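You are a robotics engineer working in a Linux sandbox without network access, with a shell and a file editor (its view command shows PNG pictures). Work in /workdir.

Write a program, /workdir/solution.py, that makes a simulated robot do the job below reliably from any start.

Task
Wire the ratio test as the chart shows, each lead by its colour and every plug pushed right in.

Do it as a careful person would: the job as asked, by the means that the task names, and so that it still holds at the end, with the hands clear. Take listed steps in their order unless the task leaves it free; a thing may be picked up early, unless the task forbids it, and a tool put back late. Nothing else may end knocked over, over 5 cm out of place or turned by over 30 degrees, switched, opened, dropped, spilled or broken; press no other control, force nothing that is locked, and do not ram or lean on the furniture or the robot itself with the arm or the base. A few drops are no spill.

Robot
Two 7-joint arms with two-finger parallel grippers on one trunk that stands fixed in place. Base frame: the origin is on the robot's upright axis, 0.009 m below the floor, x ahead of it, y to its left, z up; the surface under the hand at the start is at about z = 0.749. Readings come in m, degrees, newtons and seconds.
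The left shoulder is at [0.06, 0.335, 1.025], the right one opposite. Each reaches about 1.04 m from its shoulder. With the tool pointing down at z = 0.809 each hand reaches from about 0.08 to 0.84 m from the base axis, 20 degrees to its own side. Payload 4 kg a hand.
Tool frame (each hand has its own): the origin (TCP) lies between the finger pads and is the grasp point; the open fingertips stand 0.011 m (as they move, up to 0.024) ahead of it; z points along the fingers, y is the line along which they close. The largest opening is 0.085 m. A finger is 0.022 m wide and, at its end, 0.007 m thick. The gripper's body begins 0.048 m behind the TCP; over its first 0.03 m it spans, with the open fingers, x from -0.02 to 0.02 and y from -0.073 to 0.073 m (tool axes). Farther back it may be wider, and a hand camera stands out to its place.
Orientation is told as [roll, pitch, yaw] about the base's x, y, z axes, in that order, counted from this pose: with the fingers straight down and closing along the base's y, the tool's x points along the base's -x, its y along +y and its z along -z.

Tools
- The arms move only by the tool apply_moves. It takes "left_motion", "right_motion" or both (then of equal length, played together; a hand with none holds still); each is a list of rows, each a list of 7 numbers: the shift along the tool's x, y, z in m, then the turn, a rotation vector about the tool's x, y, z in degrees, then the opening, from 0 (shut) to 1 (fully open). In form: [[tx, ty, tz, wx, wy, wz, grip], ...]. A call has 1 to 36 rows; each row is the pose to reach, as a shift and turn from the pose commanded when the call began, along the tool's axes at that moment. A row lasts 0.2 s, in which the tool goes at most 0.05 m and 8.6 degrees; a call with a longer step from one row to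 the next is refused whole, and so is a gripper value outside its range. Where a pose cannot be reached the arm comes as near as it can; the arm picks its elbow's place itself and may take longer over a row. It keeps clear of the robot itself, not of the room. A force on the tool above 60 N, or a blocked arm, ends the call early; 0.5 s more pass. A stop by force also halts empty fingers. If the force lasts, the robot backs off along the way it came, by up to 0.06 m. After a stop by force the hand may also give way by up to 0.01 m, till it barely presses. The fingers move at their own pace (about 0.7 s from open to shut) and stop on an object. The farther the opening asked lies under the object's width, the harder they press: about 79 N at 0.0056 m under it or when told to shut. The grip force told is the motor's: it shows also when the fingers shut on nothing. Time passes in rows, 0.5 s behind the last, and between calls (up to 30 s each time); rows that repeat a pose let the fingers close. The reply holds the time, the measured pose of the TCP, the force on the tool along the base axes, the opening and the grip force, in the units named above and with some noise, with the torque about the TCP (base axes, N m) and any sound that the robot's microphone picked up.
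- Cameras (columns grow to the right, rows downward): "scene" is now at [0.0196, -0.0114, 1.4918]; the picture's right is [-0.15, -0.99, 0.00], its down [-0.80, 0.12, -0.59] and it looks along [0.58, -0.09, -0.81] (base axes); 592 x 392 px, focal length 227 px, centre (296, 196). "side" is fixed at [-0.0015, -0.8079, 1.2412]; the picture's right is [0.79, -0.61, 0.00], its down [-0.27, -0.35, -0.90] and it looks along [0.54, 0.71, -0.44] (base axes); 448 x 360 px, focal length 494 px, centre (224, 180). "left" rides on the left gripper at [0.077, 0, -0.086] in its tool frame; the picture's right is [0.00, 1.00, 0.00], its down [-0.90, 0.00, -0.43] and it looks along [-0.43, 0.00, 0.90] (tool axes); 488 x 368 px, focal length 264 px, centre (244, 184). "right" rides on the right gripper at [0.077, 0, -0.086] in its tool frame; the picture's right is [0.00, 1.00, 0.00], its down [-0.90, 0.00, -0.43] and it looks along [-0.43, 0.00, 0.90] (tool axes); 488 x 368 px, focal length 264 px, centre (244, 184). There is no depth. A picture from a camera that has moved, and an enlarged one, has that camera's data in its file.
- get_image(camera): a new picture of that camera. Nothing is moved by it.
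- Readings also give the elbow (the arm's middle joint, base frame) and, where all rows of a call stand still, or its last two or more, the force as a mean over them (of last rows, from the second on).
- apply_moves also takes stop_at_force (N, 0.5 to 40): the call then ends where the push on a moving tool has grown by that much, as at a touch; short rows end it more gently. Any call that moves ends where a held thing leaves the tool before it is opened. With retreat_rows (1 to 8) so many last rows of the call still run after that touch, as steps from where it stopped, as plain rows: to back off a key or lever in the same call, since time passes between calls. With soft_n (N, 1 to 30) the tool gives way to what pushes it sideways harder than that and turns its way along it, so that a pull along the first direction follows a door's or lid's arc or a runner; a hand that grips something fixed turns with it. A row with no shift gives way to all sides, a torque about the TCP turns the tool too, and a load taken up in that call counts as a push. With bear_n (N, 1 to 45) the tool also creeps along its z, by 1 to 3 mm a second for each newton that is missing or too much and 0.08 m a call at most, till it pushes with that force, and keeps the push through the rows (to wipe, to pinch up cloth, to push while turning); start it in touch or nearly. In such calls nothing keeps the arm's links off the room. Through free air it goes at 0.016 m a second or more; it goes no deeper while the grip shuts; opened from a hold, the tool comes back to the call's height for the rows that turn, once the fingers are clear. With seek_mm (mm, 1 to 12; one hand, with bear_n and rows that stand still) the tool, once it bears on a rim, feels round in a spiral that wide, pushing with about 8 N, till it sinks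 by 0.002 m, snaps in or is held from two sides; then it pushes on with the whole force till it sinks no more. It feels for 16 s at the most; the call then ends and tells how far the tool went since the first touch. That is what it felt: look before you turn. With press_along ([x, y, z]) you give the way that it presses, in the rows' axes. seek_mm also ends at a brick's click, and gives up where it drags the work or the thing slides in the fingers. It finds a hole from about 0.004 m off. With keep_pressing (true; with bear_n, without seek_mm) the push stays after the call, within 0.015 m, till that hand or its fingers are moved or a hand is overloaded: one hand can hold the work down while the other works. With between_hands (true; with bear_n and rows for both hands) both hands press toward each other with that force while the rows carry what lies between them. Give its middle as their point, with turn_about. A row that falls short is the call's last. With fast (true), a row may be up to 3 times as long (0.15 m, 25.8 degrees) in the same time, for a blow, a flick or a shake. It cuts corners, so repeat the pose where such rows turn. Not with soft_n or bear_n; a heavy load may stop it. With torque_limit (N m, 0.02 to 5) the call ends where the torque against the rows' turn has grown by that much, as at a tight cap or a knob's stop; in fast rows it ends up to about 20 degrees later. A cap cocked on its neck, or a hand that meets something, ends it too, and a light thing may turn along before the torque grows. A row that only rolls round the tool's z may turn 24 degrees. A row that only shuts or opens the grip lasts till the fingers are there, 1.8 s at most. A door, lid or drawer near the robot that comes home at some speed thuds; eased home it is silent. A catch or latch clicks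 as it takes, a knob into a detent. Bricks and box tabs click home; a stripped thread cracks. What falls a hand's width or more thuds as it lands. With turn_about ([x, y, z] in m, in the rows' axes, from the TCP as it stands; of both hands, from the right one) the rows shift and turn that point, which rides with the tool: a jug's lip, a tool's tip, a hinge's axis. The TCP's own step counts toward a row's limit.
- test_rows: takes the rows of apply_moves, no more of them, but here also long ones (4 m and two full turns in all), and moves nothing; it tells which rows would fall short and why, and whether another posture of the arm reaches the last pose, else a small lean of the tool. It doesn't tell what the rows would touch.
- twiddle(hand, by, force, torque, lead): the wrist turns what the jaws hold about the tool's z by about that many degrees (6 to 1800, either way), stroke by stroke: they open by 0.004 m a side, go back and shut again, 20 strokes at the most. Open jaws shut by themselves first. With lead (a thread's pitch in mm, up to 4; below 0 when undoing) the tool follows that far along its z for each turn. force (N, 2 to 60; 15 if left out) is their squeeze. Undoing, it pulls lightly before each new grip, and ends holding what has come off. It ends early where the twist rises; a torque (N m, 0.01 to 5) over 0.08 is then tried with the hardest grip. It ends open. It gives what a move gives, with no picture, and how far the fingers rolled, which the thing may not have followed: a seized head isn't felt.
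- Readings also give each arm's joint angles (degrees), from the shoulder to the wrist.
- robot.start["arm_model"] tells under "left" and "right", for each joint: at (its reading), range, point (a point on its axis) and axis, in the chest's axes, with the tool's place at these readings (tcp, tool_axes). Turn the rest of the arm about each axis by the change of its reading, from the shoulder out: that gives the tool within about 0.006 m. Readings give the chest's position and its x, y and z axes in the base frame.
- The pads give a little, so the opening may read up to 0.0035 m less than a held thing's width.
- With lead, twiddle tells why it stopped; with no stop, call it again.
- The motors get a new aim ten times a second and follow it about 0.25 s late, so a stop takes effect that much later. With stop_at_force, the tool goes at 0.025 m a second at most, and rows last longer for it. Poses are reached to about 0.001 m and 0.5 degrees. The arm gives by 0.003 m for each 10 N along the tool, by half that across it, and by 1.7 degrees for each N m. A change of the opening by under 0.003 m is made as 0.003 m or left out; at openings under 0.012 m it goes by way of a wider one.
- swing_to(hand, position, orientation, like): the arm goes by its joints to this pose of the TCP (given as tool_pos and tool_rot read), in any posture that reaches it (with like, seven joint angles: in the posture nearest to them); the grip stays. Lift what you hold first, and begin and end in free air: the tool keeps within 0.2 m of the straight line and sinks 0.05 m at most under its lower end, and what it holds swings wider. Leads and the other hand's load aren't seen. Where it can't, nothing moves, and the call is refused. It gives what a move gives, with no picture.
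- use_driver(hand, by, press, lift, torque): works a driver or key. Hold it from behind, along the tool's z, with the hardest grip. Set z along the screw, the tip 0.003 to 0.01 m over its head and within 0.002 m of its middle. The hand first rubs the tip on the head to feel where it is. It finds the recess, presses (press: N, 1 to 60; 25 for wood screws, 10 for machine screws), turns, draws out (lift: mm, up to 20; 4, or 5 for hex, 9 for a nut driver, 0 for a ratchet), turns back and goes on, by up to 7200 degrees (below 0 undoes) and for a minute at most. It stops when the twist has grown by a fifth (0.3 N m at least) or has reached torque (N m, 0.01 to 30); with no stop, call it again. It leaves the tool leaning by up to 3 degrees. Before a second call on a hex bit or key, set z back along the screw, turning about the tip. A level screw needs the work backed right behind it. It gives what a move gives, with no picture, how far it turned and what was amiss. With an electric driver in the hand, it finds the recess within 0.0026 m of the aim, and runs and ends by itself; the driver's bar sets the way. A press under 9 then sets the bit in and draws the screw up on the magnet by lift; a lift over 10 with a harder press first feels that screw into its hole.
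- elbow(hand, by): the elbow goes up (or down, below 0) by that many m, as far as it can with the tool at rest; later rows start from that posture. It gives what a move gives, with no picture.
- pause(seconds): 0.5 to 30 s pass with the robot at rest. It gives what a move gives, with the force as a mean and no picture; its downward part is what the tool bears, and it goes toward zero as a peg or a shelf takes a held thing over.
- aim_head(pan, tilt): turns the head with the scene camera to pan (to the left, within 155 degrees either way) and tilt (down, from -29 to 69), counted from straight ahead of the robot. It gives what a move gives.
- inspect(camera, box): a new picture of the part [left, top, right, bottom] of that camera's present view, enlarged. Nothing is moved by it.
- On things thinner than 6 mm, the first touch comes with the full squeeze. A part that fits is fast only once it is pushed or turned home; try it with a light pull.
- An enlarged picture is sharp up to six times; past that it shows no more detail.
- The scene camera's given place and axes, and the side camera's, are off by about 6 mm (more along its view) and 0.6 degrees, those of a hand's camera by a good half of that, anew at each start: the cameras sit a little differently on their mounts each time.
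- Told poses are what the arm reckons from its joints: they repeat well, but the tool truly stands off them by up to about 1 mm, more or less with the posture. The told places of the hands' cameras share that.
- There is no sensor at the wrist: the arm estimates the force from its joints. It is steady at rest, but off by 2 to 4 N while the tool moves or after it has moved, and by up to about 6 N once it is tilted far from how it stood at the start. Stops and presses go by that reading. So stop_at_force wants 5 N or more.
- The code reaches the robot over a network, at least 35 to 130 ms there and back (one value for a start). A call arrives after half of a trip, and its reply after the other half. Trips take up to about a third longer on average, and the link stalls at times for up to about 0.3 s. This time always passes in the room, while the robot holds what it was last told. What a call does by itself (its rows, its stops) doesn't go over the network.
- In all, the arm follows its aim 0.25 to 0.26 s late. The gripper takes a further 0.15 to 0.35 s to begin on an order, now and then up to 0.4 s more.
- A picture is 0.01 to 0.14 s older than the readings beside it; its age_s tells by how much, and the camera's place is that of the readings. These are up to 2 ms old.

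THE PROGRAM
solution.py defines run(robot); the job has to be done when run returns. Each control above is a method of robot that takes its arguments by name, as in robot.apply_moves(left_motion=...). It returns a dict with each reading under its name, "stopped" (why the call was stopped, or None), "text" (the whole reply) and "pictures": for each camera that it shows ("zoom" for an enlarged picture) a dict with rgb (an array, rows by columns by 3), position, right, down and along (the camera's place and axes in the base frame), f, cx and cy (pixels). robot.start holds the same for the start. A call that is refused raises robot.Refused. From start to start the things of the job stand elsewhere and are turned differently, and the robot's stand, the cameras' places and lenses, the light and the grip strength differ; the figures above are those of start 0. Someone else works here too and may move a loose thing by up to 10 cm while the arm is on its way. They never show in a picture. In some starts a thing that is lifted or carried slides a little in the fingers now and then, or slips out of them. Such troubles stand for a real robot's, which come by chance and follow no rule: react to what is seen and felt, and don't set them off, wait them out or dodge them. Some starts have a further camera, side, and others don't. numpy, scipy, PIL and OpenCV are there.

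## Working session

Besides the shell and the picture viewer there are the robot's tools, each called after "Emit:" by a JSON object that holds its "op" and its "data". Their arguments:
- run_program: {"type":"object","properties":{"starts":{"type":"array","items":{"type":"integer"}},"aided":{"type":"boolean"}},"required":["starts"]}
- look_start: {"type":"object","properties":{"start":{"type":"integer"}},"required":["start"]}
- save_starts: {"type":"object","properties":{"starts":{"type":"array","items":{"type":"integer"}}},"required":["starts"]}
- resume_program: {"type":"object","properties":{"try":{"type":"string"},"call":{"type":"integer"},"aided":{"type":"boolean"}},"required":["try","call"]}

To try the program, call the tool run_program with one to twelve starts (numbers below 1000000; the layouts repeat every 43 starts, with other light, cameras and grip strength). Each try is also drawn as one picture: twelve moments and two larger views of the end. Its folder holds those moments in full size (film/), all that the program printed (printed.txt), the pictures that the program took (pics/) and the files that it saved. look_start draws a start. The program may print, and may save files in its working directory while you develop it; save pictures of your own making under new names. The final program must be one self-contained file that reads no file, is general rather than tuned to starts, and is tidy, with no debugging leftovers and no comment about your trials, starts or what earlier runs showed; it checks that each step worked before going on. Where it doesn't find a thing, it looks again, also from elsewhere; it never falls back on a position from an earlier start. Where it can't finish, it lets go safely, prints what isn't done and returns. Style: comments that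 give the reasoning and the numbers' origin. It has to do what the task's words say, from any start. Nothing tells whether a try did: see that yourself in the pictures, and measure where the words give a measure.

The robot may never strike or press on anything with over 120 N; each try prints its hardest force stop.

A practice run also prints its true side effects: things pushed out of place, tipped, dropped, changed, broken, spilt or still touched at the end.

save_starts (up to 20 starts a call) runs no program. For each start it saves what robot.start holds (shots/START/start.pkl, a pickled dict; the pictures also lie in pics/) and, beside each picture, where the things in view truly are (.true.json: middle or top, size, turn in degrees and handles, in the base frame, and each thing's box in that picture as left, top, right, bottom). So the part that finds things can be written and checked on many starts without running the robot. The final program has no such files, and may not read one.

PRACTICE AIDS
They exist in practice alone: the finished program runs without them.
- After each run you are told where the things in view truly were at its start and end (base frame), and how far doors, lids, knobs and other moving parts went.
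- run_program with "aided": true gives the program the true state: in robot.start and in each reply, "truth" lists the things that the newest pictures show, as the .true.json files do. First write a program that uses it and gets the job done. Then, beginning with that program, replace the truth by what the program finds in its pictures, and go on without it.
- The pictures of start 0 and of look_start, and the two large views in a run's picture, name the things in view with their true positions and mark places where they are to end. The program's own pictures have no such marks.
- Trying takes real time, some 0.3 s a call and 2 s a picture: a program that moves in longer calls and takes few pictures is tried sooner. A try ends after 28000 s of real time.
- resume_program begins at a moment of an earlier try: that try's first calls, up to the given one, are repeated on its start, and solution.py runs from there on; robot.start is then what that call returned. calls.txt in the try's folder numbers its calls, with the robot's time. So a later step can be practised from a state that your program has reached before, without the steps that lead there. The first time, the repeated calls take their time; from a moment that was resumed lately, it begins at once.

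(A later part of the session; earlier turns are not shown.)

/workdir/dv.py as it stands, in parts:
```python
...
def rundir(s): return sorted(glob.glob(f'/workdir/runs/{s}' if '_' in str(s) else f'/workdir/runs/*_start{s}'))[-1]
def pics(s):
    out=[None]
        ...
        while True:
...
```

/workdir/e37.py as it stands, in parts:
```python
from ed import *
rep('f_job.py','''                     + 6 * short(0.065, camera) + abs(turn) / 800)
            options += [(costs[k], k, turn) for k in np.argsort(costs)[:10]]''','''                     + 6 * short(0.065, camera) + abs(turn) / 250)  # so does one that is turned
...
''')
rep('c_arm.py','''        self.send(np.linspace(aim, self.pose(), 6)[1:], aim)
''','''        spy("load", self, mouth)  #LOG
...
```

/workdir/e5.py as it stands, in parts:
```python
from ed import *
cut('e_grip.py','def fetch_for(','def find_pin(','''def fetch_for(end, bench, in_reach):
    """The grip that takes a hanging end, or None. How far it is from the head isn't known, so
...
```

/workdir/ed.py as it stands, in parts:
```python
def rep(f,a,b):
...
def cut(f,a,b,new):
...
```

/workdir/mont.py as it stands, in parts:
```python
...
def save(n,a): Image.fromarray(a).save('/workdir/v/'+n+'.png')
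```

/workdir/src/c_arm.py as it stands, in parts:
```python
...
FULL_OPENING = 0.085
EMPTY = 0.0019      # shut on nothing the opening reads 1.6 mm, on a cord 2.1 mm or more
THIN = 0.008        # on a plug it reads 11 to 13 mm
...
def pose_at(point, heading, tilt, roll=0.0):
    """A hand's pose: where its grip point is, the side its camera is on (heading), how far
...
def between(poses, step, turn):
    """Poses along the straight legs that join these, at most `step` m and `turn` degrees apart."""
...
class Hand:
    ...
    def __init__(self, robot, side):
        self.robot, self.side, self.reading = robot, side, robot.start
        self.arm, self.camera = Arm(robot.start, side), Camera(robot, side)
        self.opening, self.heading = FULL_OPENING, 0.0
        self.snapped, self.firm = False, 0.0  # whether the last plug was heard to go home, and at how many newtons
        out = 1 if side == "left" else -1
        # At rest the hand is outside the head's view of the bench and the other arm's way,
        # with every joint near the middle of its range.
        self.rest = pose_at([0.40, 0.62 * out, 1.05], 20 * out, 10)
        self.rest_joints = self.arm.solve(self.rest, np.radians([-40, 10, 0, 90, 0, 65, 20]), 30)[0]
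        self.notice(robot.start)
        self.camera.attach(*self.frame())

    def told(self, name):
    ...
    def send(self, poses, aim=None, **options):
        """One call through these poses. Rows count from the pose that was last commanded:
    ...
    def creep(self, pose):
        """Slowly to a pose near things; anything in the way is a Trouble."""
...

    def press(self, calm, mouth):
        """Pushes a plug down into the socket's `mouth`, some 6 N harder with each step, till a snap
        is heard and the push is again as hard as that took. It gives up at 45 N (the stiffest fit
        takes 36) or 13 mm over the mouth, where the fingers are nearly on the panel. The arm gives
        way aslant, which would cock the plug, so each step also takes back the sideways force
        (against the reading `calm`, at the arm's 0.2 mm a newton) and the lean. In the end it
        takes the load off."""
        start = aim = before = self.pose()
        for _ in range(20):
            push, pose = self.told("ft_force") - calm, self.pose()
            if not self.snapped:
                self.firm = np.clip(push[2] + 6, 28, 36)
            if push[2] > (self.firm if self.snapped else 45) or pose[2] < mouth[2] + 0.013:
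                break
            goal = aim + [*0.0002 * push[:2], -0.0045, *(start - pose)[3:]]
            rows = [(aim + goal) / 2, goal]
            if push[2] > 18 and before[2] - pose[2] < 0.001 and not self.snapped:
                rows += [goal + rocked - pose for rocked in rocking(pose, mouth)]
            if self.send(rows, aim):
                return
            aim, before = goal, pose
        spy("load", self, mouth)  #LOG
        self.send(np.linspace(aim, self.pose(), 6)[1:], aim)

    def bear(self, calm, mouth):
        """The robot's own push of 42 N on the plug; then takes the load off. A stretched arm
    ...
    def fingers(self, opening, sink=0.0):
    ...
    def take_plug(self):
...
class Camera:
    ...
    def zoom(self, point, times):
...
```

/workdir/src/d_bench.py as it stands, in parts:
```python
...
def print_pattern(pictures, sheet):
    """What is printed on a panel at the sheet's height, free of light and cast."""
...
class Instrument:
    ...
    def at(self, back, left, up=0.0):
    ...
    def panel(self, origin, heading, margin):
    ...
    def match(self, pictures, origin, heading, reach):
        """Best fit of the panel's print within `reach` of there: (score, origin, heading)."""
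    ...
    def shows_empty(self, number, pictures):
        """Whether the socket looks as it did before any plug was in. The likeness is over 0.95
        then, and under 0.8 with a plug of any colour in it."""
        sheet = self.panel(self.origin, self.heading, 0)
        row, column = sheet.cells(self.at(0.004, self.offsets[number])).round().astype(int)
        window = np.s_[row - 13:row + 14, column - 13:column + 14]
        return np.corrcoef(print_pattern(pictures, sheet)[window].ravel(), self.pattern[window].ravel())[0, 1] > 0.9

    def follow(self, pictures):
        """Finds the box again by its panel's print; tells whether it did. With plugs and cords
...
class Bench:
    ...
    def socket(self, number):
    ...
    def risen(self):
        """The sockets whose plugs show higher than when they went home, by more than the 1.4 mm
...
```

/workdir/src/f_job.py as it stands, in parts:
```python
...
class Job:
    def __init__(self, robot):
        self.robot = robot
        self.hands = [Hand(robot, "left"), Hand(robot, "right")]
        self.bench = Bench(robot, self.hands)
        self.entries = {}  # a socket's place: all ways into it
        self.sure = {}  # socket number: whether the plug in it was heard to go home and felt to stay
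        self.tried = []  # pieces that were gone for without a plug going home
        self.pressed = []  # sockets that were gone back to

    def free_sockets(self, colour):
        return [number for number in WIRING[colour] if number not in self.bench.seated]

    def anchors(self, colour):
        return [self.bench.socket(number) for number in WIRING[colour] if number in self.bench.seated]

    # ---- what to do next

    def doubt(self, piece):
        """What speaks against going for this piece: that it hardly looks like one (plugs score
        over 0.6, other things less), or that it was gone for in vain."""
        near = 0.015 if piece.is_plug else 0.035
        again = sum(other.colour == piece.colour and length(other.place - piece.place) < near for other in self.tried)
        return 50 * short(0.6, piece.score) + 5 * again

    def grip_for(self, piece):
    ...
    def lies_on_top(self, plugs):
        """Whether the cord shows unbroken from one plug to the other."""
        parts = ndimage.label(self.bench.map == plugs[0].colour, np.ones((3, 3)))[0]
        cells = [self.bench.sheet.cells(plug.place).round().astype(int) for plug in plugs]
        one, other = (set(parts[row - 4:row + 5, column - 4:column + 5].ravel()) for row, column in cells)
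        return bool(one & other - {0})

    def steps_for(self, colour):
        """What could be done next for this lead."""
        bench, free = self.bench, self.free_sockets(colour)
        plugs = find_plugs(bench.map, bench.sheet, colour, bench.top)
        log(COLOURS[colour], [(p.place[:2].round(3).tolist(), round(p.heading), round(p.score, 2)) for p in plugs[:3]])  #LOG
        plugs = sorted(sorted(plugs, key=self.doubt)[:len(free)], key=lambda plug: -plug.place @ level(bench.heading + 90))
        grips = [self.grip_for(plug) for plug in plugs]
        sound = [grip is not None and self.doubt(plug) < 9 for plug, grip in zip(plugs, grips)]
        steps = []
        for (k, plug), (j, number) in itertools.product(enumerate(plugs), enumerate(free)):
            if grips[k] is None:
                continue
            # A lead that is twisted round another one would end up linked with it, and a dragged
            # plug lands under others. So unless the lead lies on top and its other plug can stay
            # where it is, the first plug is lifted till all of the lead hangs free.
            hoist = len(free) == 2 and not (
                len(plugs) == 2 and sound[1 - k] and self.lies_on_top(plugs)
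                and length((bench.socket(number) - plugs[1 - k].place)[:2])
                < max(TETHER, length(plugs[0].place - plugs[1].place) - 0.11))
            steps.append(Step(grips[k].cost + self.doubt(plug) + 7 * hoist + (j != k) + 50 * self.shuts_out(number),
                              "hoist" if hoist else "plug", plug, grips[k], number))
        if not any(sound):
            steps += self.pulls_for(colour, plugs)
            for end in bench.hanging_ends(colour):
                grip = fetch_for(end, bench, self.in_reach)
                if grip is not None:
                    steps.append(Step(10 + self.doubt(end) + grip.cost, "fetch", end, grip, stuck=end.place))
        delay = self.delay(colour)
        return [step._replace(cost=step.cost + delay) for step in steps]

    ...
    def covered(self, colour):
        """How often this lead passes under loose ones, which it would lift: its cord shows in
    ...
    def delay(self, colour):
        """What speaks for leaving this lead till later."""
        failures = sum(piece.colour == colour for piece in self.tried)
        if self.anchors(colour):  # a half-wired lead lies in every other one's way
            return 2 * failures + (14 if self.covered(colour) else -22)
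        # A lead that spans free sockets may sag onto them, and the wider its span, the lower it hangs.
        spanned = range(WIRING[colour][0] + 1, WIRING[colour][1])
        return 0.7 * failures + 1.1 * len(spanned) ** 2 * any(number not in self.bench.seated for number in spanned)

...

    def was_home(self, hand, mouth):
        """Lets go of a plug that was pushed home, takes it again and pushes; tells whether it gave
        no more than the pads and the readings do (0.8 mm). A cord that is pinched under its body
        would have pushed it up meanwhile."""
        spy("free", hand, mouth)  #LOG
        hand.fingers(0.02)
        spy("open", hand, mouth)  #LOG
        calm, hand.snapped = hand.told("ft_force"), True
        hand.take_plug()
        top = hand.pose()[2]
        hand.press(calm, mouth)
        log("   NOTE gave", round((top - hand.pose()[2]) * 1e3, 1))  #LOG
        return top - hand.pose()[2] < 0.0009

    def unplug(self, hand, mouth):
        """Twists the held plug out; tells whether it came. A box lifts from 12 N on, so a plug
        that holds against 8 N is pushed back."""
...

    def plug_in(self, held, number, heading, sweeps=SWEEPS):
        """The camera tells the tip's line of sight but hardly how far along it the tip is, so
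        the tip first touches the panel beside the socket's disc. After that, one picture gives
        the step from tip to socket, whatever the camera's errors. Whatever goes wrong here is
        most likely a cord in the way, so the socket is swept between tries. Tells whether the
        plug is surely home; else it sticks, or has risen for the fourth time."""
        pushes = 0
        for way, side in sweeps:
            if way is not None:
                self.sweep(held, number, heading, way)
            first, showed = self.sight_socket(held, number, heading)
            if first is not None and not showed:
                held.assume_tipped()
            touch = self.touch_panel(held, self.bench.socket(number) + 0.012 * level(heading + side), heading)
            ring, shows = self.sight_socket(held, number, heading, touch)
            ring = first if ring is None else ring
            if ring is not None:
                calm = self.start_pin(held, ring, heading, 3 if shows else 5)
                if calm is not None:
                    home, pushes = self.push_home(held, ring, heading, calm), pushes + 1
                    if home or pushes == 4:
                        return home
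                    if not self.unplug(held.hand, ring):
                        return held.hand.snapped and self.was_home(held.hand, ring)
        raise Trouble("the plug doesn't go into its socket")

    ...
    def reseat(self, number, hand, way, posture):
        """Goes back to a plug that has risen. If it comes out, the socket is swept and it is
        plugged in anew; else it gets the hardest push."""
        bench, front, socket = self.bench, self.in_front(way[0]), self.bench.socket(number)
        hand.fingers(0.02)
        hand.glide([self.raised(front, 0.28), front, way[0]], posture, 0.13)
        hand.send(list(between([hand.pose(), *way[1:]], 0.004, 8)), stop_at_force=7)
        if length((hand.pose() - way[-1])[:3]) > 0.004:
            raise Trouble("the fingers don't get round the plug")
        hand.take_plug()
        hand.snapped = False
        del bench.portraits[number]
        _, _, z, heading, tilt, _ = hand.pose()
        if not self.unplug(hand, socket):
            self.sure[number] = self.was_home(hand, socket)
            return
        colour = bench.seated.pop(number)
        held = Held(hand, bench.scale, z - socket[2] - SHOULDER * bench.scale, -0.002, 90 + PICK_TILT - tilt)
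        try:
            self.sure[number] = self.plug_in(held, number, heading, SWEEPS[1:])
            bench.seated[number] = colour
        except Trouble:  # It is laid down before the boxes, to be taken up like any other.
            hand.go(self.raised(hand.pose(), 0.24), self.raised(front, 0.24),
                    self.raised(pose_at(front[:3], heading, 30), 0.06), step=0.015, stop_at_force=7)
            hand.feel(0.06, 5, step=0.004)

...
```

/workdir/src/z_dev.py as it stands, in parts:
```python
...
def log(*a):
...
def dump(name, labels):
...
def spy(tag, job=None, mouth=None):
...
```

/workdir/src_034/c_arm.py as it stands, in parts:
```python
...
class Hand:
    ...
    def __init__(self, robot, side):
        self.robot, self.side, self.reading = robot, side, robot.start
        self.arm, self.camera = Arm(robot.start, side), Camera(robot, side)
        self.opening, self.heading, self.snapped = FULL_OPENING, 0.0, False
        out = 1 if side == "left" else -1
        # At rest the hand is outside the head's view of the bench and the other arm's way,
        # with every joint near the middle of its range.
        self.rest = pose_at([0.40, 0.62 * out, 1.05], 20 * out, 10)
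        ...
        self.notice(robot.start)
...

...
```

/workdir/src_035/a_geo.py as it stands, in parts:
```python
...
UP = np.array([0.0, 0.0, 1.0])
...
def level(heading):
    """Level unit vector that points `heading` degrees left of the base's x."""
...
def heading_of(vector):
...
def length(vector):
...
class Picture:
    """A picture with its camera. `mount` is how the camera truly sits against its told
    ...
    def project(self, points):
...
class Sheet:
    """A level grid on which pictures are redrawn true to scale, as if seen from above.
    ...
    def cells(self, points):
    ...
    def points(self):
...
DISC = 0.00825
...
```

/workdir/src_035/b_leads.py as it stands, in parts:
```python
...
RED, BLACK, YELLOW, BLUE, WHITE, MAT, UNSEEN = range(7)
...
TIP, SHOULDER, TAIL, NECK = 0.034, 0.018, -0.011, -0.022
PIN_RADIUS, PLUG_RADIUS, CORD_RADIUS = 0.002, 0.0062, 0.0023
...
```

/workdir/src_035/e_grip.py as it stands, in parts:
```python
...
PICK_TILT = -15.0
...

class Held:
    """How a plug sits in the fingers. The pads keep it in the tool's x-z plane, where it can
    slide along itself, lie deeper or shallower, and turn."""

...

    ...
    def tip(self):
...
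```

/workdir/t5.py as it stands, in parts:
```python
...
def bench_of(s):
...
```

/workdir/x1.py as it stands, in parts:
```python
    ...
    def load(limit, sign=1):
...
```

View /workdir/v/a.png

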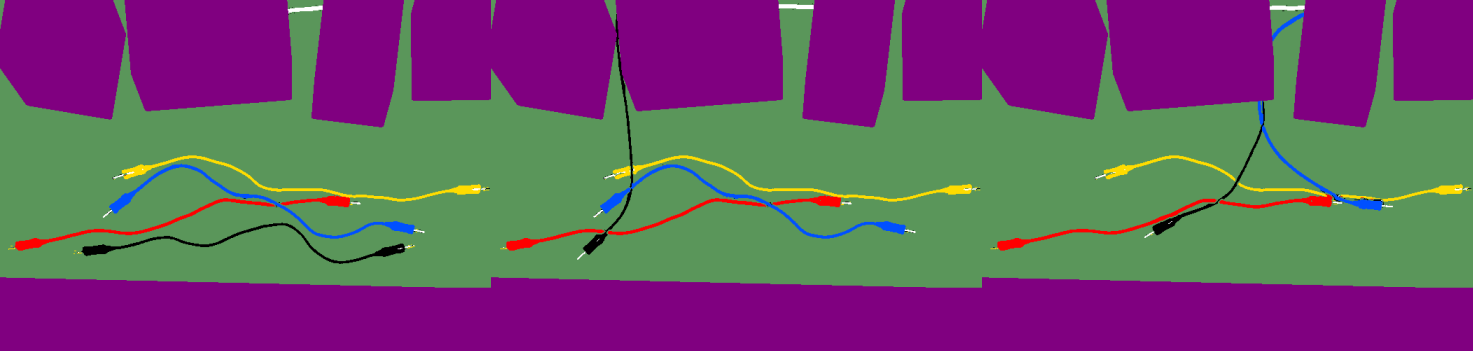

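```bash
cd /workdir && python3 - <<'E'
import re,glob
W={'red':(0,2),'black':(1,3),'yellow':(4,8),'blue':(7,9),'white':(5,6)}
for f in sorted(glob.glob('runs/02[0589]_*/log.txt')+glob.glob('runs/03[457]_*/log.txt')):
    seated=set(); prev=None
    for k,part in enumerate(re.split(r'\] +plan ',open(f).read())[1:]):
        c,n,h=part.split()[:3]; half=[x for x in W if len(set(W[x])&seated)==1]
        ok=re.search(r'home \S+ True',part)
        if ok and half and c not in half and h[0]!='P': print(f[6:8]+':'+f[14:16],k,half,'then',c,h,'direct' if prev else '',end=' | ')
        if ok: seated.add(int(n))
        prev=ok
E
cat > t29.py <<'E'
from t5 import *
builtins.log=lambda *a:None
out=[]
for d in sorted(glob.glob('runs/03[7-9]_start*')):
    s=d[5:]; b=bench_of(s); P=pics(s); cur=None
    for l in open(d+'/log.txt'):
        m=re.search(r'plan (\w+) (\w+)',l)
        if m: c,n=m[1],m[2]
        if ' sunk ' in l: cur=dict(s=s,c=c,n=n,pics=[],scale=b.scale,gave=[]); out.append(cur)
        m=re.search(r'\|(\d+)\] SPY (\w+) (.*)',l)
        if m:
            p=P[int(m[1])]; mouth=np.array(m[3].split(),float)
            T=[t for t in (p['truth'] or []) if 'plug' in t['name'] and length(np.array(t['centre'])[:2]-mouth[:2])<0.01]
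            cur['pics'].append((m[2],Picture({k:v for k,v in p.items() if k!='truth'},b.mounts[p['camera']]),T and T[0]['centre'][2])); cur['mouth']=mouth
        if 'gave' in l: cur['gave'].append(float(l.split()[-1]))
out=[o for o in out if o['gave']]
pickle.dump(out,open('spy.pkl','wb')); print(len(out))
print(*['%s:%s%s %s %s'%(o['s'][9:],o['c'][:3],o['n'],[t and round(t*1e3-800) for _,_,t in o['pics']],o['gave']) for o in out if o['gave'][0]>0.3 or np.ptp([t or 0 for _,_,t in o['pics']])>0.0015],sep='\n')
E
python3 t29.py
```

```text
20:12 5 ['blue'] then black Hr direct | 20:12 7 ['blue'] then red r direct | 20:14 8 ['yellow'] then red Hl  | 20:15 5 ['black'] then red r direct | 20:18 14 ['red'] then black l  | 20:18 26 ['red', 'black'] then white r  | 25:18 5 ['white'] then red r direct | 25:18 7 ['white'] then black l direct | 25:23 1 ['black'] then red l direct | 28:14 9 ['red'] then black Hl direct | 28:24 2 ['black'] then blue Hr  | 28:24 4 ['black'] then red Hr direct | 28:25 4 ['black'] then blue Hr direct | 28:25 7 ['black'] then white Hr  | 28:25 9 ['black'] then red Hr direct | 28:27 3 ['black'] then white Hl direct | 28:27 6 ['black'] then yellow Hr direct | 28:28 6 ['black'] then yellow Hr direct | 28:28 8 ['black'] then blue Hr direct | 29:26 4 ['red'] then black l  | 29:43 1 ['black'] then red Hr direct | 29:43 3 ['black'] then blue Hr direct | 29:45 2 ['black'] then red Hr direct | 29:46 4 ['black'] then yellow Hr direct | 29:46 6 ['black'] then red Hl direct | 29:47 9 ['black'] then red Hl  | 34:43 1 ['black'] then white Hr direct | 34:43 4 ['black'] then red Hr direct | 34:53 1 ['blue'] then white Hr direct | 34:53 4 ['blue'] then yellow Hl direct | 34:53 6 ['blue'] then black Hl direct | 34:56 6 ['black'] then yellow l direct | 34:58 5 ['black']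 then red r direct | 35:43 4 ['black'] then blue Hr  | 35:57 9 ['black'] then red Hl direct | 35:60 5 ['black'] then red Hr direct | 35:60 7 ['black'] then yellow Hr direct | 35:62 12 ['black'] then blue Hr  | 35:63 16 ['black'] then blue Hr  | 37:43 1 ['black'] then red Hr direct | 37:43 3 ['black'] then blue Hr direct | 37:63 14 ['black'] then blue Hr  | 37:63 17 ['black'] then yellow Hr  | 37:66 1 ['black'] then red l direct | 37:67 7 ['black'] then blue l direct | 37:67 22 ['blue'] then yellow Hl  | 37:67 24 ['blue'] then red Hr direct | 69
52:red0 [26, 26, 26, 26, 26, 26, 26, 26] [2.4, 0.3]
52:whi6 [17, 17, 17, 17] [0.4]
52:blu7 [17, 17, 17, 17] [0.7]
52:blu9 [26, 26, 26, 26, 26, 28, 27, 27] [2.5, 0.0]
66:yel4 [24, 24, 24, 23, 23, 23, 23, 22] [1.0, 0.2]
67:yel4 [31, 32, 33, 32] [0.8]
```

```bash
cd /workdir && cat > t30.py <<'E'
from t5 import *
out=pickle.load(open('spy.pkl','rb'))
def unroll(pic,mouth,scale,z,a):
    h=heading_of(pic.position-mouth)
    pts=mouth+z[:,None,None]*UP*scale+PLUG_RADIUS*scale*np.array([level(h+x) for x in a])[None]
    return cv2.remap(pic.rgb,np.float32(pic.project(pts)),None,cv2.INTER_LINEAR)
if __name__=='__main__':
    ims=[]
    for o in out:
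        pic=[p for t,p,_ in o['pics'] if t=='open'][0]
        im=unroll(pic,o['mouth'],o['scale'],np.arange(0.045,-0.009,-0.0002),np.linspace(-80,80,50)).copy()
        im[80,:6]=im[225,:6]=(0,255,0); ims.append(im)
    while len(ims)%35: ims.append(0*ims[0])
    save('a',np.vstack([np.hstack(ims[i:i+35]) for i in range(0,len(ims),35)]))
E
python3 t30.py
```

```text
(no output)
```

View /workdir/v/a.png

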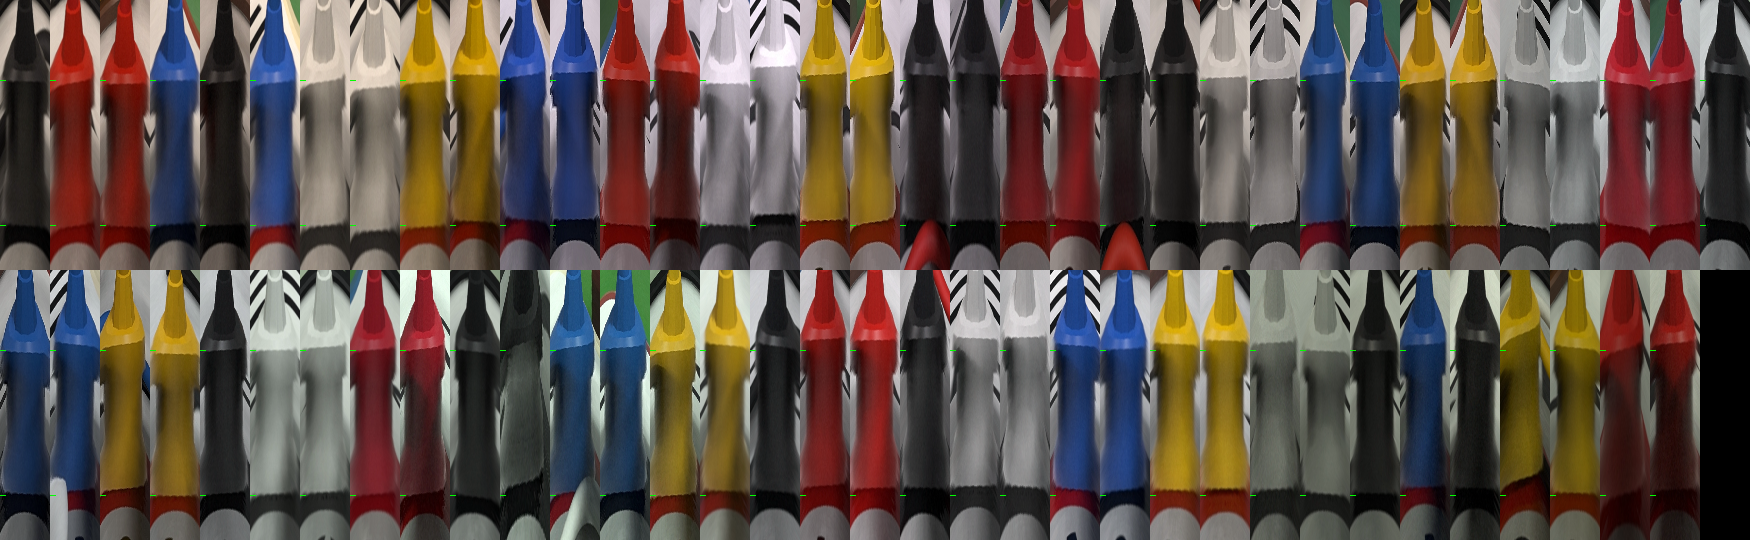

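```bash
cd /workdir && sed -n '/^def ring_means/,/^def /p' src/*.py | head -20; sed -n '/^class Sheet/,/^def /p' src/a_geo.py; cat > t31.py <<'E'
from t30 import *
def shade(pic,pts,blur=1.0):
    return np.log(cv2.remap(cv2.GaussianBlur(np.float32(pic.rgb),(0,0),blur),np.float32(pic.project(pts)),None,cv2.INTER_LINEAR)+10)
def meas(pic,mouth,scale,R=0.008):
    h=heading_of(pic.position-mouth); arc=np.array([level(h+a) for a in range(-75,76,10)])
    C=Sheet(mouth,0,0.008,0.008,0.0002).points().reshape(-1,1,3)
    e=(shade(pic,C+(R*scale+0.0003)*arc)-shade(pic,C+(R*scale-0.0003)*arc))[...,1]
    s=np.clip(e,0,0.8).mean(1); c=C[s.argmax(),0]
    z=np.arange(-0.002,0.007,0.0001)[:,None,None]; front=c+PLUG_RADIUS*scale*arc[3:-3]
    def edge(z0): 
        d=(shade(pic,front+(z+z0+0.0004)*UP)-shade(pic,front+(z+z0-0.0004)*UP)); return d
    t=edge(0.029*scale).mean((1,2)); b=np.linalg.norm(np.median(edge(0),axis=1),axis=-1)
    return s.max(),length(c-mouth)*1e3,z[t.argmax(),0,0]*1e3,t.max(),z[b.argmax(),0,0]*1e3,b.max()
if __name__=='__main__':
    for R in (0.0074,0.0077,0.008,0.0083,0.0086): print(R,np.mean([meas([p for t,p,_ in o['pics'] if t=='open'][0],o['mouth'],o['scale'],R)[0] for o in out[::5]]).round(3),end='; ')
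    print(); last=None
    for o in out:
        if o['s']!=last: last=o['s']; print('\n'+last,end=' ')
        for t,p,tz in o['pics']:
            if t=='open': m=meas(p,o['mouth'],o['scale']); print('%s%s %.1f/%.1f%s'%(o['c'][:3],o['n'],m[2],m[4],' (%.2f %.1f %.2f)'%(m[0],m[1],m[3]) if m[0]<0.4 or m[3]<0.1 or m[1]>2 else ''),end=', ')
E
python3 t31.py
```

```text
def ring_means(image, cell, inner, outer, sectors):
    """For every cell, the image's mean in each sector of a ring round it."""
    reach = int(outer / cell + 1)
    y, x = np.mgrid[-reach:reach + 1, -reach:reach + 1]
    radius = np.hypot(x, y)
    ring = np.clip(radius - inner / cell + 0.5, 0, 1) * np.clip(outer / cell - radius + 0.5, 0, 1)
    sector = (np.arctan2(y, x) / (2 * np.pi) * sectors).round() % sectors
    kernels = [ring * (sector == k) for k in range(sectors)]
    return np.array([cv2.filter2D(image, -1, np.float32(k / k.sum())) for k in kernels])


DISC = 0.00825


def disc_centre(picture, near):
class Sheet:
    """A level grid on which pictures are redrawn true to scale, as if seen from above.
    Its rows run against `heading` and its columns to the right of it."""

    def __init__(self, middle, heading, depth, width, cell):
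        self.middle, self.heading, self.cell = np.array(middle, float), heading, cell
        self.shape = (2 * round(depth / cell / 2) + 1, 2 * round(width / cell / 2) + 1)
        self.half = (np.array(self.shape) - 1) / 2
        self.axes = np.array([level(heading + 180), level(heading - 90)])

    def point(self, cells):
        return self.middle + ((np.asarray(cells) - self.half) * self.cell) @ self.axes

    def cells(self, points):
        return (np.asarray(points) - self.middle) @ self.axes.T / self.cell + self.half

    def points(self):
        return self.point(np.moveaxis(np.indices(self.shape), 0, -1))

    def draw(self, picture, image=None):
        """The picture (or an image derived from it) on this sheet, and where it was seen."""
        image = np.float32(picture.rgb if image is None else image)
        pixels = np.float32(picture.project(self.points()))
        seen = np.all((pixels >= 0) & (pixels <= np.array(image.shape[1::-1]) - 1), axis=-1)
        drawn = cv2.remap(image, pixels, None, cv2.INTER_LINEAR, borderMode=cv2.BORDER_REPLICATE)
        return drawn, seen

    def sample(self, image, points, outside=0.0):
        where = np.moveaxis(self.cells(points), -1, 0)
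        return ndimage.map_coordinates(image, where, order=1, cval=outside, output=np.float32)


def peaks(score, floor, apart):
0.0074 0.661; 0.0077 0.713; 0.008 0.735; 0.0083 0.726; 0.0086 0.669; 

037_start43 bla3 0.4/0.7, red2 0.4/-2.0, red0 0.0/-2.0, blu9 0.3/0.6, bla1 0.3/0.9, blu7 0.2/0.8, whi5 0.5/0.9, whi6 -0.4/0.2, yel4 0.2/0.5, yel8 1.2/0.9, 
037_start51 blu7 1.1/1.1, blu9 1.8/1.4, red2 0.9/1.2, red0 2.0/1.5, whi5 -0.2/0.5, whi6 3.2/2.7, yel4 1.5/1.5, yel8 1.5/1.5, bla3 0.4/0.4 (0.33 0.6 0.50), bla1 1.7/1.3, 
037_start52 red2 1.6/1.5, red0 0.7/-2.0, red0 0.8/-2.0, bla3 0.6/-1.2 (0.33 0.9 0.26), bla1 1.7/1.4, whi5 0.7/0.7, whi6 0.7/0.8, blu7 1.7/1.2, blu9 0.5/-2.0, blu9 1.7/-2.0, yel4 0.1/0.4, yel8 0.4/0.9, 
037_start63 whi6 0.4/0.9, whi5 -0.1/0.6, red0 -0.3/0.2, red2 -0.3/0.3, bla3 1.6/-2.0, blu9 0.0/0.7, blu7 1.5/1.2, yel8 1.3/1.3, yel4 -0.1/0.6, bla1 0.2/0.6, 
037_start65 whi6 0.3/0.5, whi5 0.9/0.8, red2 0.3/0.5, red0 1.0/1.3, bla3 0.6/-2.0, bla1 3.6/0.9 (0.78 0.6 0.08), blu7 0.3/0.5 (0.39 0.9 0.48), blu9 0.9/1.1, yel4 0.5/0.9, yel8 1.2/1.1, 
037_start66 bla3 0.9/0.8, red2 1.9/1.6, red0 2.0/1.4, bla1 2.3/1.3, whi6 2.2/1.5, whi5 2.4/1.4, blu7 0.6/0.6, blu9 -0.1/-2.0, yel8 1.2/1.0, yel4 2.5/2.0, yel4 0.9/-2.0, 
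037_start67 whi5 1.6/1.2, whi6 0.1/0.5, bla3 0.5/-2.0, blu7 0.6/0.8, bla1 1.8/1.5, yel4 3.8/3.9, yel8 0.9/1.0, red2 1.3/1.5, red0 1.6/1.4, 
```

```bash
cd /workdir && sed -n '/^class Picture/,/^class /p' src/a_geo.py; grep -n -B1 -A3 "DISC\b" src/*.py | head -40; cat > t32.py <<'E'
from t30 import *
def gap_under(picture, mouth, scale):
    shades = np.log(cv2.GaussianBlur(np.float32(picture.rgb), (0, 0), 1) + 10)
    arc = np.array([level(heading_of(picture.position - mouth) + turn) for turn in range(-75, 76, 10)])

    def contrast(points, step):
        ahead, behind = (cv2.remap(shades, np.float32(picture.project(points + side * step)), None, cv2.INTER_LINEAR) for side in (1, -1))
        return np.clip(ahead - behind, -0.3, 0.3)
    middles = Sheet(mouth, 0, 0.006, 0.006, 0.0001).points().reshape(-1, 1, 3)
    fit = contrast(middles + DISC * scale * arc, 0.0002 * arc).mean(axis=(1, 2))
    middle = middles[fit > fit.max() - 0.01].mean(axis=0)
    ways = np.mgrid[-0.036:0.036:7j, -0.036:0.036:7j, -0.001:0.006:36j].reshape(3, -1, 1).transpose(1, 2, 0)
    leans, gaps = ways * [1, 1, 0], ways * UP
    lower, upper = (contrast(middle + gaps + scale * ((SHOULDER - along) * UP + (TIP - along) * leans + PLUG_RADIUS * arc[3:-3]), 0.0003 * UP).mean(axis=1)
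                    for along in (SHOULDER, TAIL))
    score = np.abs(lower).mean(axis=1) + upper.mean(axis=1)
    return gaps[score > 0.9 * score.max(), 0, 2].mean()*1e3, score.max(), fit.max(), np.abs(lower).mean(axis=1)[score.argmax()]
if __name__=='__main__':
    last=None
    for o in out:
        if o['s']!=last: last=o['s']; print('\n'+last,end=' ')
        for t,p,tz in o['pics']:
            if t==sys.argv[1]: m=gap_under(p,o['mouth'],o['scale']); print('%s%s %.1f%s'%(o['c'][:3],o['n'],m[0],' (%.2f %.2f %.2f)'%m[1:] if m[1]<0.25 or m[2]<0.2 else ''),end=', ')
E
python3 t32.py open
```

```text
class Picture:
    """A picture with its camera. `mount` is how the camera truly sits against its told
    place: a shift (m) and a rotation vector (rad) in the camera's own axes."""

    def __init__(self, data, mount):
        self.data = data
        self.rgb, self.f = data["rgb"], data["f"]
        self.centre = np.array([data["cx"], data["cy"]]) - 0.5  # told from the pixel's corner
        told = np.column_stack([data["right"], data["down"], data["along"]])
        self.position = data["position"] + told @ mount[:3]
        self.axes = told @ cv2.Rodrigues(mount[3:])[0]

    def project(self, points):
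        local = (np.asarray(points) - self.position) @ self.axes
        return self.centre + self.f * local[..., :2] / np.maximum(local[..., 2:], 1e-3)

    def ray(self, pixel):
        direction = self.axes @ np.r_[(np.asarray(pixel) - self.centre) / self.f, 1.0]
        return direction / length(direction)

    def on_level(self, pixel, z):
        ray = self.ray(pixel)
        return self.position + ray * (z - self.position[2]) / ray[2]


class Sheet:
src/a_geo.py-113-
src/a_geo.py:114:DISC = 0.00825
src/a_geo.py-115-
src/a_geo.py-116-
src/a_geo.py-117-def disc_centre(picture, near):
--
src/a_geo.py-120-    spokes = np.array([level(angle) for angle in range(0, 360, 6)])
src/a_geo.py:121:    radii = DISC + np.linspace(-0.0025, 0.0025, 51)
src/a_geo.py-122-    pixels = picture.project(near + spokes[:, None] * radii[:, None])
src/a_geo.py-123-    green = ndimage.map_coordinates(np.float32(picture.rgb[..., 1]), pixels[..., ::-1].T, order=1).T
src/a_geo.py-124-    rise = ndimage.gaussian_filter1d(green, 3, order=1, mode="nearest")
--
src/a_geo.py-126-    fit = optimize.least_squares(lambda c: np.linalg.norm(rim - c[:2], axis=1) - c[2],
src/a_geo.py:127:                                 [0, 0, DISC], loss="cauchy", f_scale=0.0002, x_scale=0.001, gtol=1e-12)
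src/a_geo.py-128-    return near + [*fit.x[:2], 0], fit.x[2]
src/a_geo.py-129-
src/a_geo.py-130-

037_start43 bla3 0.2, red2 0.8, red0 0.8, blu9 0.5, bla1 0.6, blu7 0.4, whi5 0.4, whi6 0.3, yel4 0.7, yel8 0.4, 
037_start51 blu7 0.6, blu9 0.6, red2 0.9, red0 0.6, whi5 0.6, whi6 1.7, yel4 0.8, yel8 0.8, bla3 -0.5 (0.37 0.15 0.08), bla1 0.1, 
037_start52 red2 0.9, red0 0.6, red0 0.6, bla3 0.1 (0.43 0.17 0.15), bla1 0.4, whi5 0.3, whi6 0.6, blu7 0.4, blu9 0.7, blu9 1.4, yel4 0.6, yel8 0.9, 
037_start63 whi6 1.0, whi5 0.6, red0 0.9, red2 0.9, bla3 0.6, blu9 0.7, blu7 0.5 (0.47 0.20 0.17), yel8 0.8, yel4 0.7, bla1 0.4, 
037_start65 whi6 0.4, whi5 0.5, red2 0.7, red0 0.7, bla3 0.4, bla1 -0.8, blu7 0.5 (0.42 0.13 0.12), blu9 0.5, yel4 0.8, yel8 0.6, 
037_start66 bla3 0.4, red2 0.4, red0 0.5, bla1 0.1, whi6 0.3, whi5 0.1, blu7 0.2, blu9 0.4, yel8 0.5, yel4 1.4, yel4 0.6, 
037_start67 whi5 0.2, whi6 0.5, bla3 0.7, blu7 0.3, bla1 0.2, yel4 3.6, yel8 0.7, red2 0.7, red0 0.6, 
```

```bash
cd /workdir && sed -n 13,22p src/d_bench.py && sed -n 55,58p src/d_bench.py && cat > t33.py <<'E'
from t32 import *
builtins.log=lambda *a:None
b=bench_of('035_start43'); P=pics('036_start43')
for k in (5,6): print(np.round(gap_under(Picture(P[k],b.mounts['right']),b.socket(3),b.scale),2))
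R={True:[],False:[]}
for s in ['037_start67','037_start43','037_start65','037_start51','035_start57','035_start61','035_start62']:
    b=bench_of(s); P=pics(s); L=open(rundir(s)+'/log.txt').read().split('\n'); seat=set()
    i=[int(re.match(r'\[\d+\|(\d+)',l)[1]) for l in L if ' scale ' in l][0]
    pic=[Picture(P[j],b.mounts['scene']) for j in range(i-5,i+1) if P[j]['camera']=='scene' and P[j]['f']>600]
    for box in b.instruments: box.pattern=print_pattern(pic,box.panel(box.origin,box.heading,0))
    step=0
    for l in L:
        m=re.search(r'plan (\w+) (\w+)',l)
        if m: n=m[2]; step+=1
        if re.search(r'home \S+ True',l): seat.add(int(n))
        if 'follow (0, 1)' in l:
            i=int(re.search(r'\|(\d+)',l)[1]); pic=[]; j=i
            while P[j]['camera']=='scene' and j>i-4: pic.append(Picture(P[j],b.mounts['scene'])); j-=1
            for box in b.instruments:
                box.follow(pic); sheet=box.panel(box.origin,box.heading,0); now=print_pattern(pic,sheet)
                for k in box.numbers:
                    v=[]
                    for back,h in ((0.004,13),(0,8),(0,6),(0.002,9)):
                        r,c=sheet.cells(box.at(back,box.offsets[k])).round().astype(int); w=np.s_[r-h:r+h+1,c-h:c+h+1]; v.append(np.corrcoef(now[w].ravel(),box.pattern[w].ravel())[0,1])
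                    lost=s=='037_start67' and k==4 and step>=27
                    if lost and step%6==3: print('lost',np.round(v,2))
                    R[k in seat and not lost].append(v)
print('plugged',np.percentile(R[True],[50,95,99,100],axis=0).round(2).T.tolist()); print('empty',np.percentile(R[False],[2,5,10,20,50],axis=0).round(2).T.tolist())
E
python3 t33.py
```

```text
def print_pattern(pictures, sheet):
    """What is printed on a panel at the sheet's height, free of light and cast."""
    pattern = np.zeros(sheet.shape, np.float32)
    for picture in pictures:
        drawn, seen = sheet.draw(picture, picture.rgb[..., 1])
        logs = np.log(drawn + 15)
        fine, coarse = (cv2.GaussianBlur(logs, (0, 0), blur / sheet.cell) for blur in (0.0012, 0.004))
        pattern[seen] = np.clip(fine - coarse, -0.2, 0.2)[seen]
    return pattern

    def panel(self, origin, heading, margin):
        return Sheet(origin + (self.back - self.front) / 2 * level(heading), heading,
                     self.front + self.back - 0.016 + 2 * margin, self.width - 0.016 + 2 * margin, 0.001)

[1.92 0.41 0.24 0.11]
[2.27 0.41 0.24 0.11]
lost [0.6  0.92 0.88 0.76]
lost [0.84 0.99 0.98 0.99]
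lost [0.89 0.89 0.81 0.94]
lost [0.7  0.77 0.74 0.74]
plugged [[0.58, 0.72, 0.74, 0.75], [0.68, 0.89, 0.9, 0.95], [0.46, 0.69, 0.72, 0.77], [0.59, 0.75, 0.78, 0.8]]
empty [[0.67, 0.74, 0.88, 0.99, 0.99], [0.72, 0.83, 0.97, 0.99, 0.99], [0.49, 0.77, 0.92, 0.96, 0.98], [0.64, 0.82, 0.94, 0.99, 1.0]]
```

```bash
cd /workdir && cat > e38.py <<'E'
from ed import *
rep('d_bench.py','''        """Whether the socket looks as it did before any plug was in. The likeness is over 0.95
        then, and under 0.8 with a plug of any colour in it."""''','''        """Whether the socket's middle looks as it did before any plug was in. The likeness is
        about 0.98 then, and under 0.8 with a plug of any colour in it."""''')
rep('d_bench.py','self.at(0.004, self.offsets[number])','self.at(0, self.offsets[number])')
rep('d_bench.py','np.s_[row - 13:row + 14, column - 13:column + 14]','np.s_[row - 6:row + 7, column - 6:column + 7]')
rep('d_bench.py','self.pattern[window].ravel())[0, 1] > 0.9','self.pattern[window].ravel())[0, 1] > 0.87')
rep('c_arm.py','EMPTY = 0.0019      # shut on nothing the opening reads 1.6 mm, on a cord 2.1 mm or more','EMPTY = 0.0005      # shut on a cord the opening reads 1 to 3 mm')
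rep('c_arm.py','''        self.opening, self.heading = FULL_OPENING, 0.0
        self.snapped, self.firm = False, 0.0  # whether the last plug was heard to go home, and at how many newtons
''','''        self.opening, self.heading, self.snapped = FULL_OPENING, 0.0, False
''')
cut('c_arm.py','    def press(self','            goal = aim + [*0.0002','''    def press(self, calm, mouth):
        """Pushes a plug down into the socket's `mouth`, some 6 N harder with each step, till a snap
        is heard and the push is again as hard as that took. It gives up at 45 N (the stiffest fit
        takes 36) or 13 mm over the mouth, where the fingers are nearly on the panel. The arm gives
        way aslant, which would cock the plug, so each step also takes back the sideways force
        (against the reading `calm`, at the arm's 0.2 mm a newton) and the lean. In the end it
        takes the load off."""
        start = aim = before = self.pose()
        self.snapped, firm = False, 28
        for _ in range(20):
            push, pose = self.told("ft_force") - calm, self.pose()
            if not self.snapped:
                firm = np.clip(push[2] + 6, 28, 36)
            if push[2] > (firm if self.snapped else 45) or pose[2] < mouth[2] + 0.013:
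                break
''')
rep('c_arm.py','''        spy("load", self, mouth)  #LOG
''','')
rep('e_grip.py','''class Held:
''','''def gap_under(picture, mouth, scale):
    """How far the plug in the socket near `mouth` stands over the socket's disc, from a close
    picture. The disc's front edge gives the socket's exact place. The plug may lean by 2 degrees
    about its tip, so both its body's lower edge and its bright upper rim are fitted."""
    shades = np.log(cv2.GaussianBlur(np.float32(picture.rgb), (0, 0), 1) + 10)
    arc = np.array([level(heading_of(picture.position - mouth) + turn) for turn in range(-75, 76, 10)])

    def contrast(points, step):
        """Across each of these edges; limited, so that a cord that crosses one can't outweigh it."""
        ahead, behind = (cv2.remap(shades, np.float32(picture.project(points + side * step)), None, cv2.INTER_LINEAR)
                         for side in (1, -1))
        return np.clip(ahead - behind, -0.3, 0.3).mean(axis=1)
    middles = Sheet(mouth, 0, 0.006, 0.006, 0.0001).points().reshape(-1, 1, 3)
    fit = contrast(middles + DISC * scale * arc, 0.0002 * arc).mean(axis=1)
    middle = middles[fit > fit.max() - 0.01].mean(axis=0) + 0.0005 * UP  # the disc's thickness
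    stands = np.mgrid[-0.036:0.036:7j, -0.036:0.036:7j, -0.001:0.006:36j].reshape(3, -1, 1).transpose(1, 2, 0)
    leans, gaps = stands * [1, 1, 0], stands * UP
    lower, upper = (
        contrast(middle + gaps + scale * ((SHOULDER - along) * UP + (TIP - along) * leans + PLUG_RADIUS * arc[3:-3]), 0.0003 * UP)
        for along in (SHOULDER, TAIL))
    fit = np.abs(lower).mean(axis=1) + upper.mean(axis=1)
    return gaps[fit > fit.max() - 0.04, 0, 2].mean()


class Held:
''')
cut('f_job.py','    def was_home(self','    def plug_in(self','''    def stays_home(self, hand, mouth):
        """Lets go of the plug in this socket and looks whether it is right in; the gap is told to
        0.3 mm. A cord that is pinched under its body lifts it as soon as the fingers open."""
        hand.fingers(0.02)
        gap = gap_under(hand.camera.zoom(mouth + SHOULDER * UP, 3.5), mouth, self.bench.scale)
        log("SPY open", *mouth.round(5)); log("   NOTE gap", round(gap * 1e3, 1))  #LOG
        return gap < 0.00075

    def unplug(self, hand, mouth):
        """Twists a plug out, slowly, so that the twist takes most of the friction; tells whether
        it came. A box lifts from 12 N on, so the hand rises no more while it pulls with over 5 N.
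        A plug that holds is pushed back."""
        calm, start = hand.told("ft_force"), hand.pose()
        hand.take_plug()
        for _ in range(20):
            rise = 0.0002 * ((calm - hand.told("ft_force"))[2] < 5)
            hand.send([hand.pose() + [0, 0, rise * k, 7 * np.sin(k * np.pi / 3), 0, 0] for k in range(1, 13)])
            if hand.pose()[2] - start[2] > TIP - SHOULDER:
                log("   NOTE twist out", _)  #LOG
                return True
        log("   NOTE twist holds")  #LOG
        hand.press(calm, mouth)
        return False

    def push_home(self, held, ring, heading, calm):
        """Pushes the started plug in till it snaps; tells whether it did and stays there. If not,
        it stands in the socket by itself, and is taken deeper between the pads for a harder push."""
        hand = held.hand
        hand.press(calm, ring)
        log("   home", round((ring[2] - held.tip()[2]) * 1e3, 1), hand.snapped)  #LOG
        if hand.snapped and self.stays_home(hand, ring):
            return True
        hand.fingers(0.02)
        hand.creep(pose_at(ring + 0.005 * level(heading) + 0.024 * UP, heading, 90 + PICK_TILT))
        held.state = np.array([0.0, -0.005, 0.0])
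        hand.take_plug()
        hand.bear(calm, ring)
        log("   home", round((ring[2] - held.tip()[2]) * 1e3, 1), hand.snapped)  #LOG
        return self.stays_home(hand, ring) and hand.snapped

''')
rep('f_job.py','''                        return held.hand.snapped and self.was_home(held.hand, ring)
''','''                        return self.stays_home(held.hand, ring)
''')
rep('f_job.py','''        hand.take_plug()
        hand.snapped = False
        del bench.portraits[number]
        _, _, z, heading, tilt, _ = hand.pose()
        if not self.unplug(hand, socket):
            self.sure[number] = self.was_home(hand, socket)
            return
''','''        del bench.portraits[number]
        _, _, z, heading, tilt, _ = hand.pose()
        if not self.unplug(hand, socket):
            self.sure[number] = self.stays_home(hand, socket)
            return
''')
rep('f_job.py','''        """Goes back to a plug that has risen. If it comes out, the socket is swept and it is
        plugged in anew; else it gets the hardest push."""''','''        """Looks from close by at a plug that seems to have risen. If it has, it is taken out,
        the socket is swept, and it is plugged in anew."""''')
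rep('f_job.py','''        hand.send(list(between([hand.pose(), *way[1:]], 0.004, 8)), stop_at_force=7)
''','''        if self.stays_home(hand, socket):
            del bench.portraits[number]
            return
        hand.send(list(between([hand.pose(), *way[1:]], 0.004, 8)), stop_at_force=7)
''')
rep('f_job.py','''        """Whether the cord shows unbroken from one plug to the other."""
        parts = ndimage.label(self.bench.map == plugs[0].colour, np.ones((3, 3)))[0]
''','''        """Whether the cord shows unbroken from one plug to the other. Colours bleed across the
        black cord, so a crossing with it tells nothing and counts as a break."""
        colour, labels = plugs[0].colour, self.bench.map
        black = ndimage.binary_dilation(ndimage.binary_opening(labels == BLACK, np.ones((2, 2))), iterations=5)
        parts = ndimage.label((labels == colour) & (~black | (colour == BLACK)), np.ones((3, 3)))[0]
''')
rep('f_job.py','''                len(plugs) == 2 and sound[1 - k] and self.lies_on_top(plugs)
''','''                len(plugs) == 2 and sound[1 - k] and self.lies_on_top(plugs) and not self.half_wired()
''')
rep('f_job.py','''    # ---- what to do next
''','''    def half_wired(self):
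        """The leads that have one plug in, in the order in which they were begun."""
        return [colour for colour in self.bench.seated.values() if self.free_sockets(colour)]

    # ---- what to do next
''')
rep('f_job.py','''        if self.anchors(colour):  # a half-wired lead lies in every other one's way
            return 2 * failures + (14 if self.covered(colour) else -22)
''','''        # A half-wired lead lies in every other one's way. But from under one that was begun later,
        # or under a loose one, it would end up linked with that.
        if self.anchors(colour):
            under = colour != self.half_wired()[-1] or (colour != BLACK and self.covered(colour))
            return 2 * failures + (14 if under else -22)
''')
rep('f_job.py','was heard to go home and felt to stay','was seen to be right in')
E
python3 e38.py && sed -i 's/! gave /! gap /' sm.py && python3 build.py && cat > t34.py <<'E'
from t30 import *
builtins.log=lambda *a:None
v=[round(gap_under(p,o['mouth'],o['scale'])*1e3,1) for o in out for t,p,_ in o['pics'] if t=='open']; print(np.sort(v)[[0,1,2,10,35,60]],np.sort(v)[-9:])
E
python3 t34.py; python3 sm.py 037_start63:20:21 | cut -c150-; grep -A1 refused runs/037_start63/log.txt | grep why | head -3 | cut -c1-260; grep -B3 -A1 "TROUBLE withdraw" runs/037_start63/log.txt | sed 's/  */ /g' | cut -c1-200
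```

```text
2050 lines
[-0.6 -0.6 -0.5 -0.2  0.1  0.4] [0.4 0.4 0.4 0.5 0.5 0.7 0.9 1.4 3.2]

0.6 h[1,3,-8] sunk 7.9 home 16.2! gave -0.0 !!withdraw the left hand or it
[285|53]    why it found no way there; nothing moved [ -13.  -34.   15.  137. -101.  -15.   32.] [0.34 0.58 1.2 ]
[285|53]    why it found no way there; nothing moved [  -7.  -36.    8.  137. -112.  -25.   31.] [0.35 0.54 1.19]
[285|53]    why it found no way there; nothing moved [   0.  -33.    4.  137. -121.  -37.   28.] [0.35 0.51 1.14]
[1075|184] mv l 7 [ 0.53 0.307 0.885 36.698 82.8 0.025] err [-0.5 0.1 0.3 0.1 -0.1 -0. ] F [ 0.9 -0.3 -1.5] 0.02 [ 96 96 74 133 -18 -3 -87] 1455.9
[1076|184] swing l [ 0.62 0.33 0.9 49.27 67.77 -11.51] [ 76 75 75 117 -16 5 -82] off 2.0 F [-12.3 7.8 18.7] 0.0209 1457.6
[1077|184] swing l [ 0.53 0.31 0.88 36.6 82.5 0. ] [ 96 96 74 133 -18 -3 -87] off 2.0 F [-0.9 -1.2 -1.3] 0.02 1459.3
[1077|184] TROUBLE withdraw the left hand or its lead is caught
[1078|184] mv l 4 [ 0.529 0.306 0.885 36.6 82.5 0. ] err [0. 0.1 0. 0. 0. 0. ] F [-0.9 -1.1 -1.3] 0.0301 [ 96 96 74 133 -20 -3 -86] 1461.0
```

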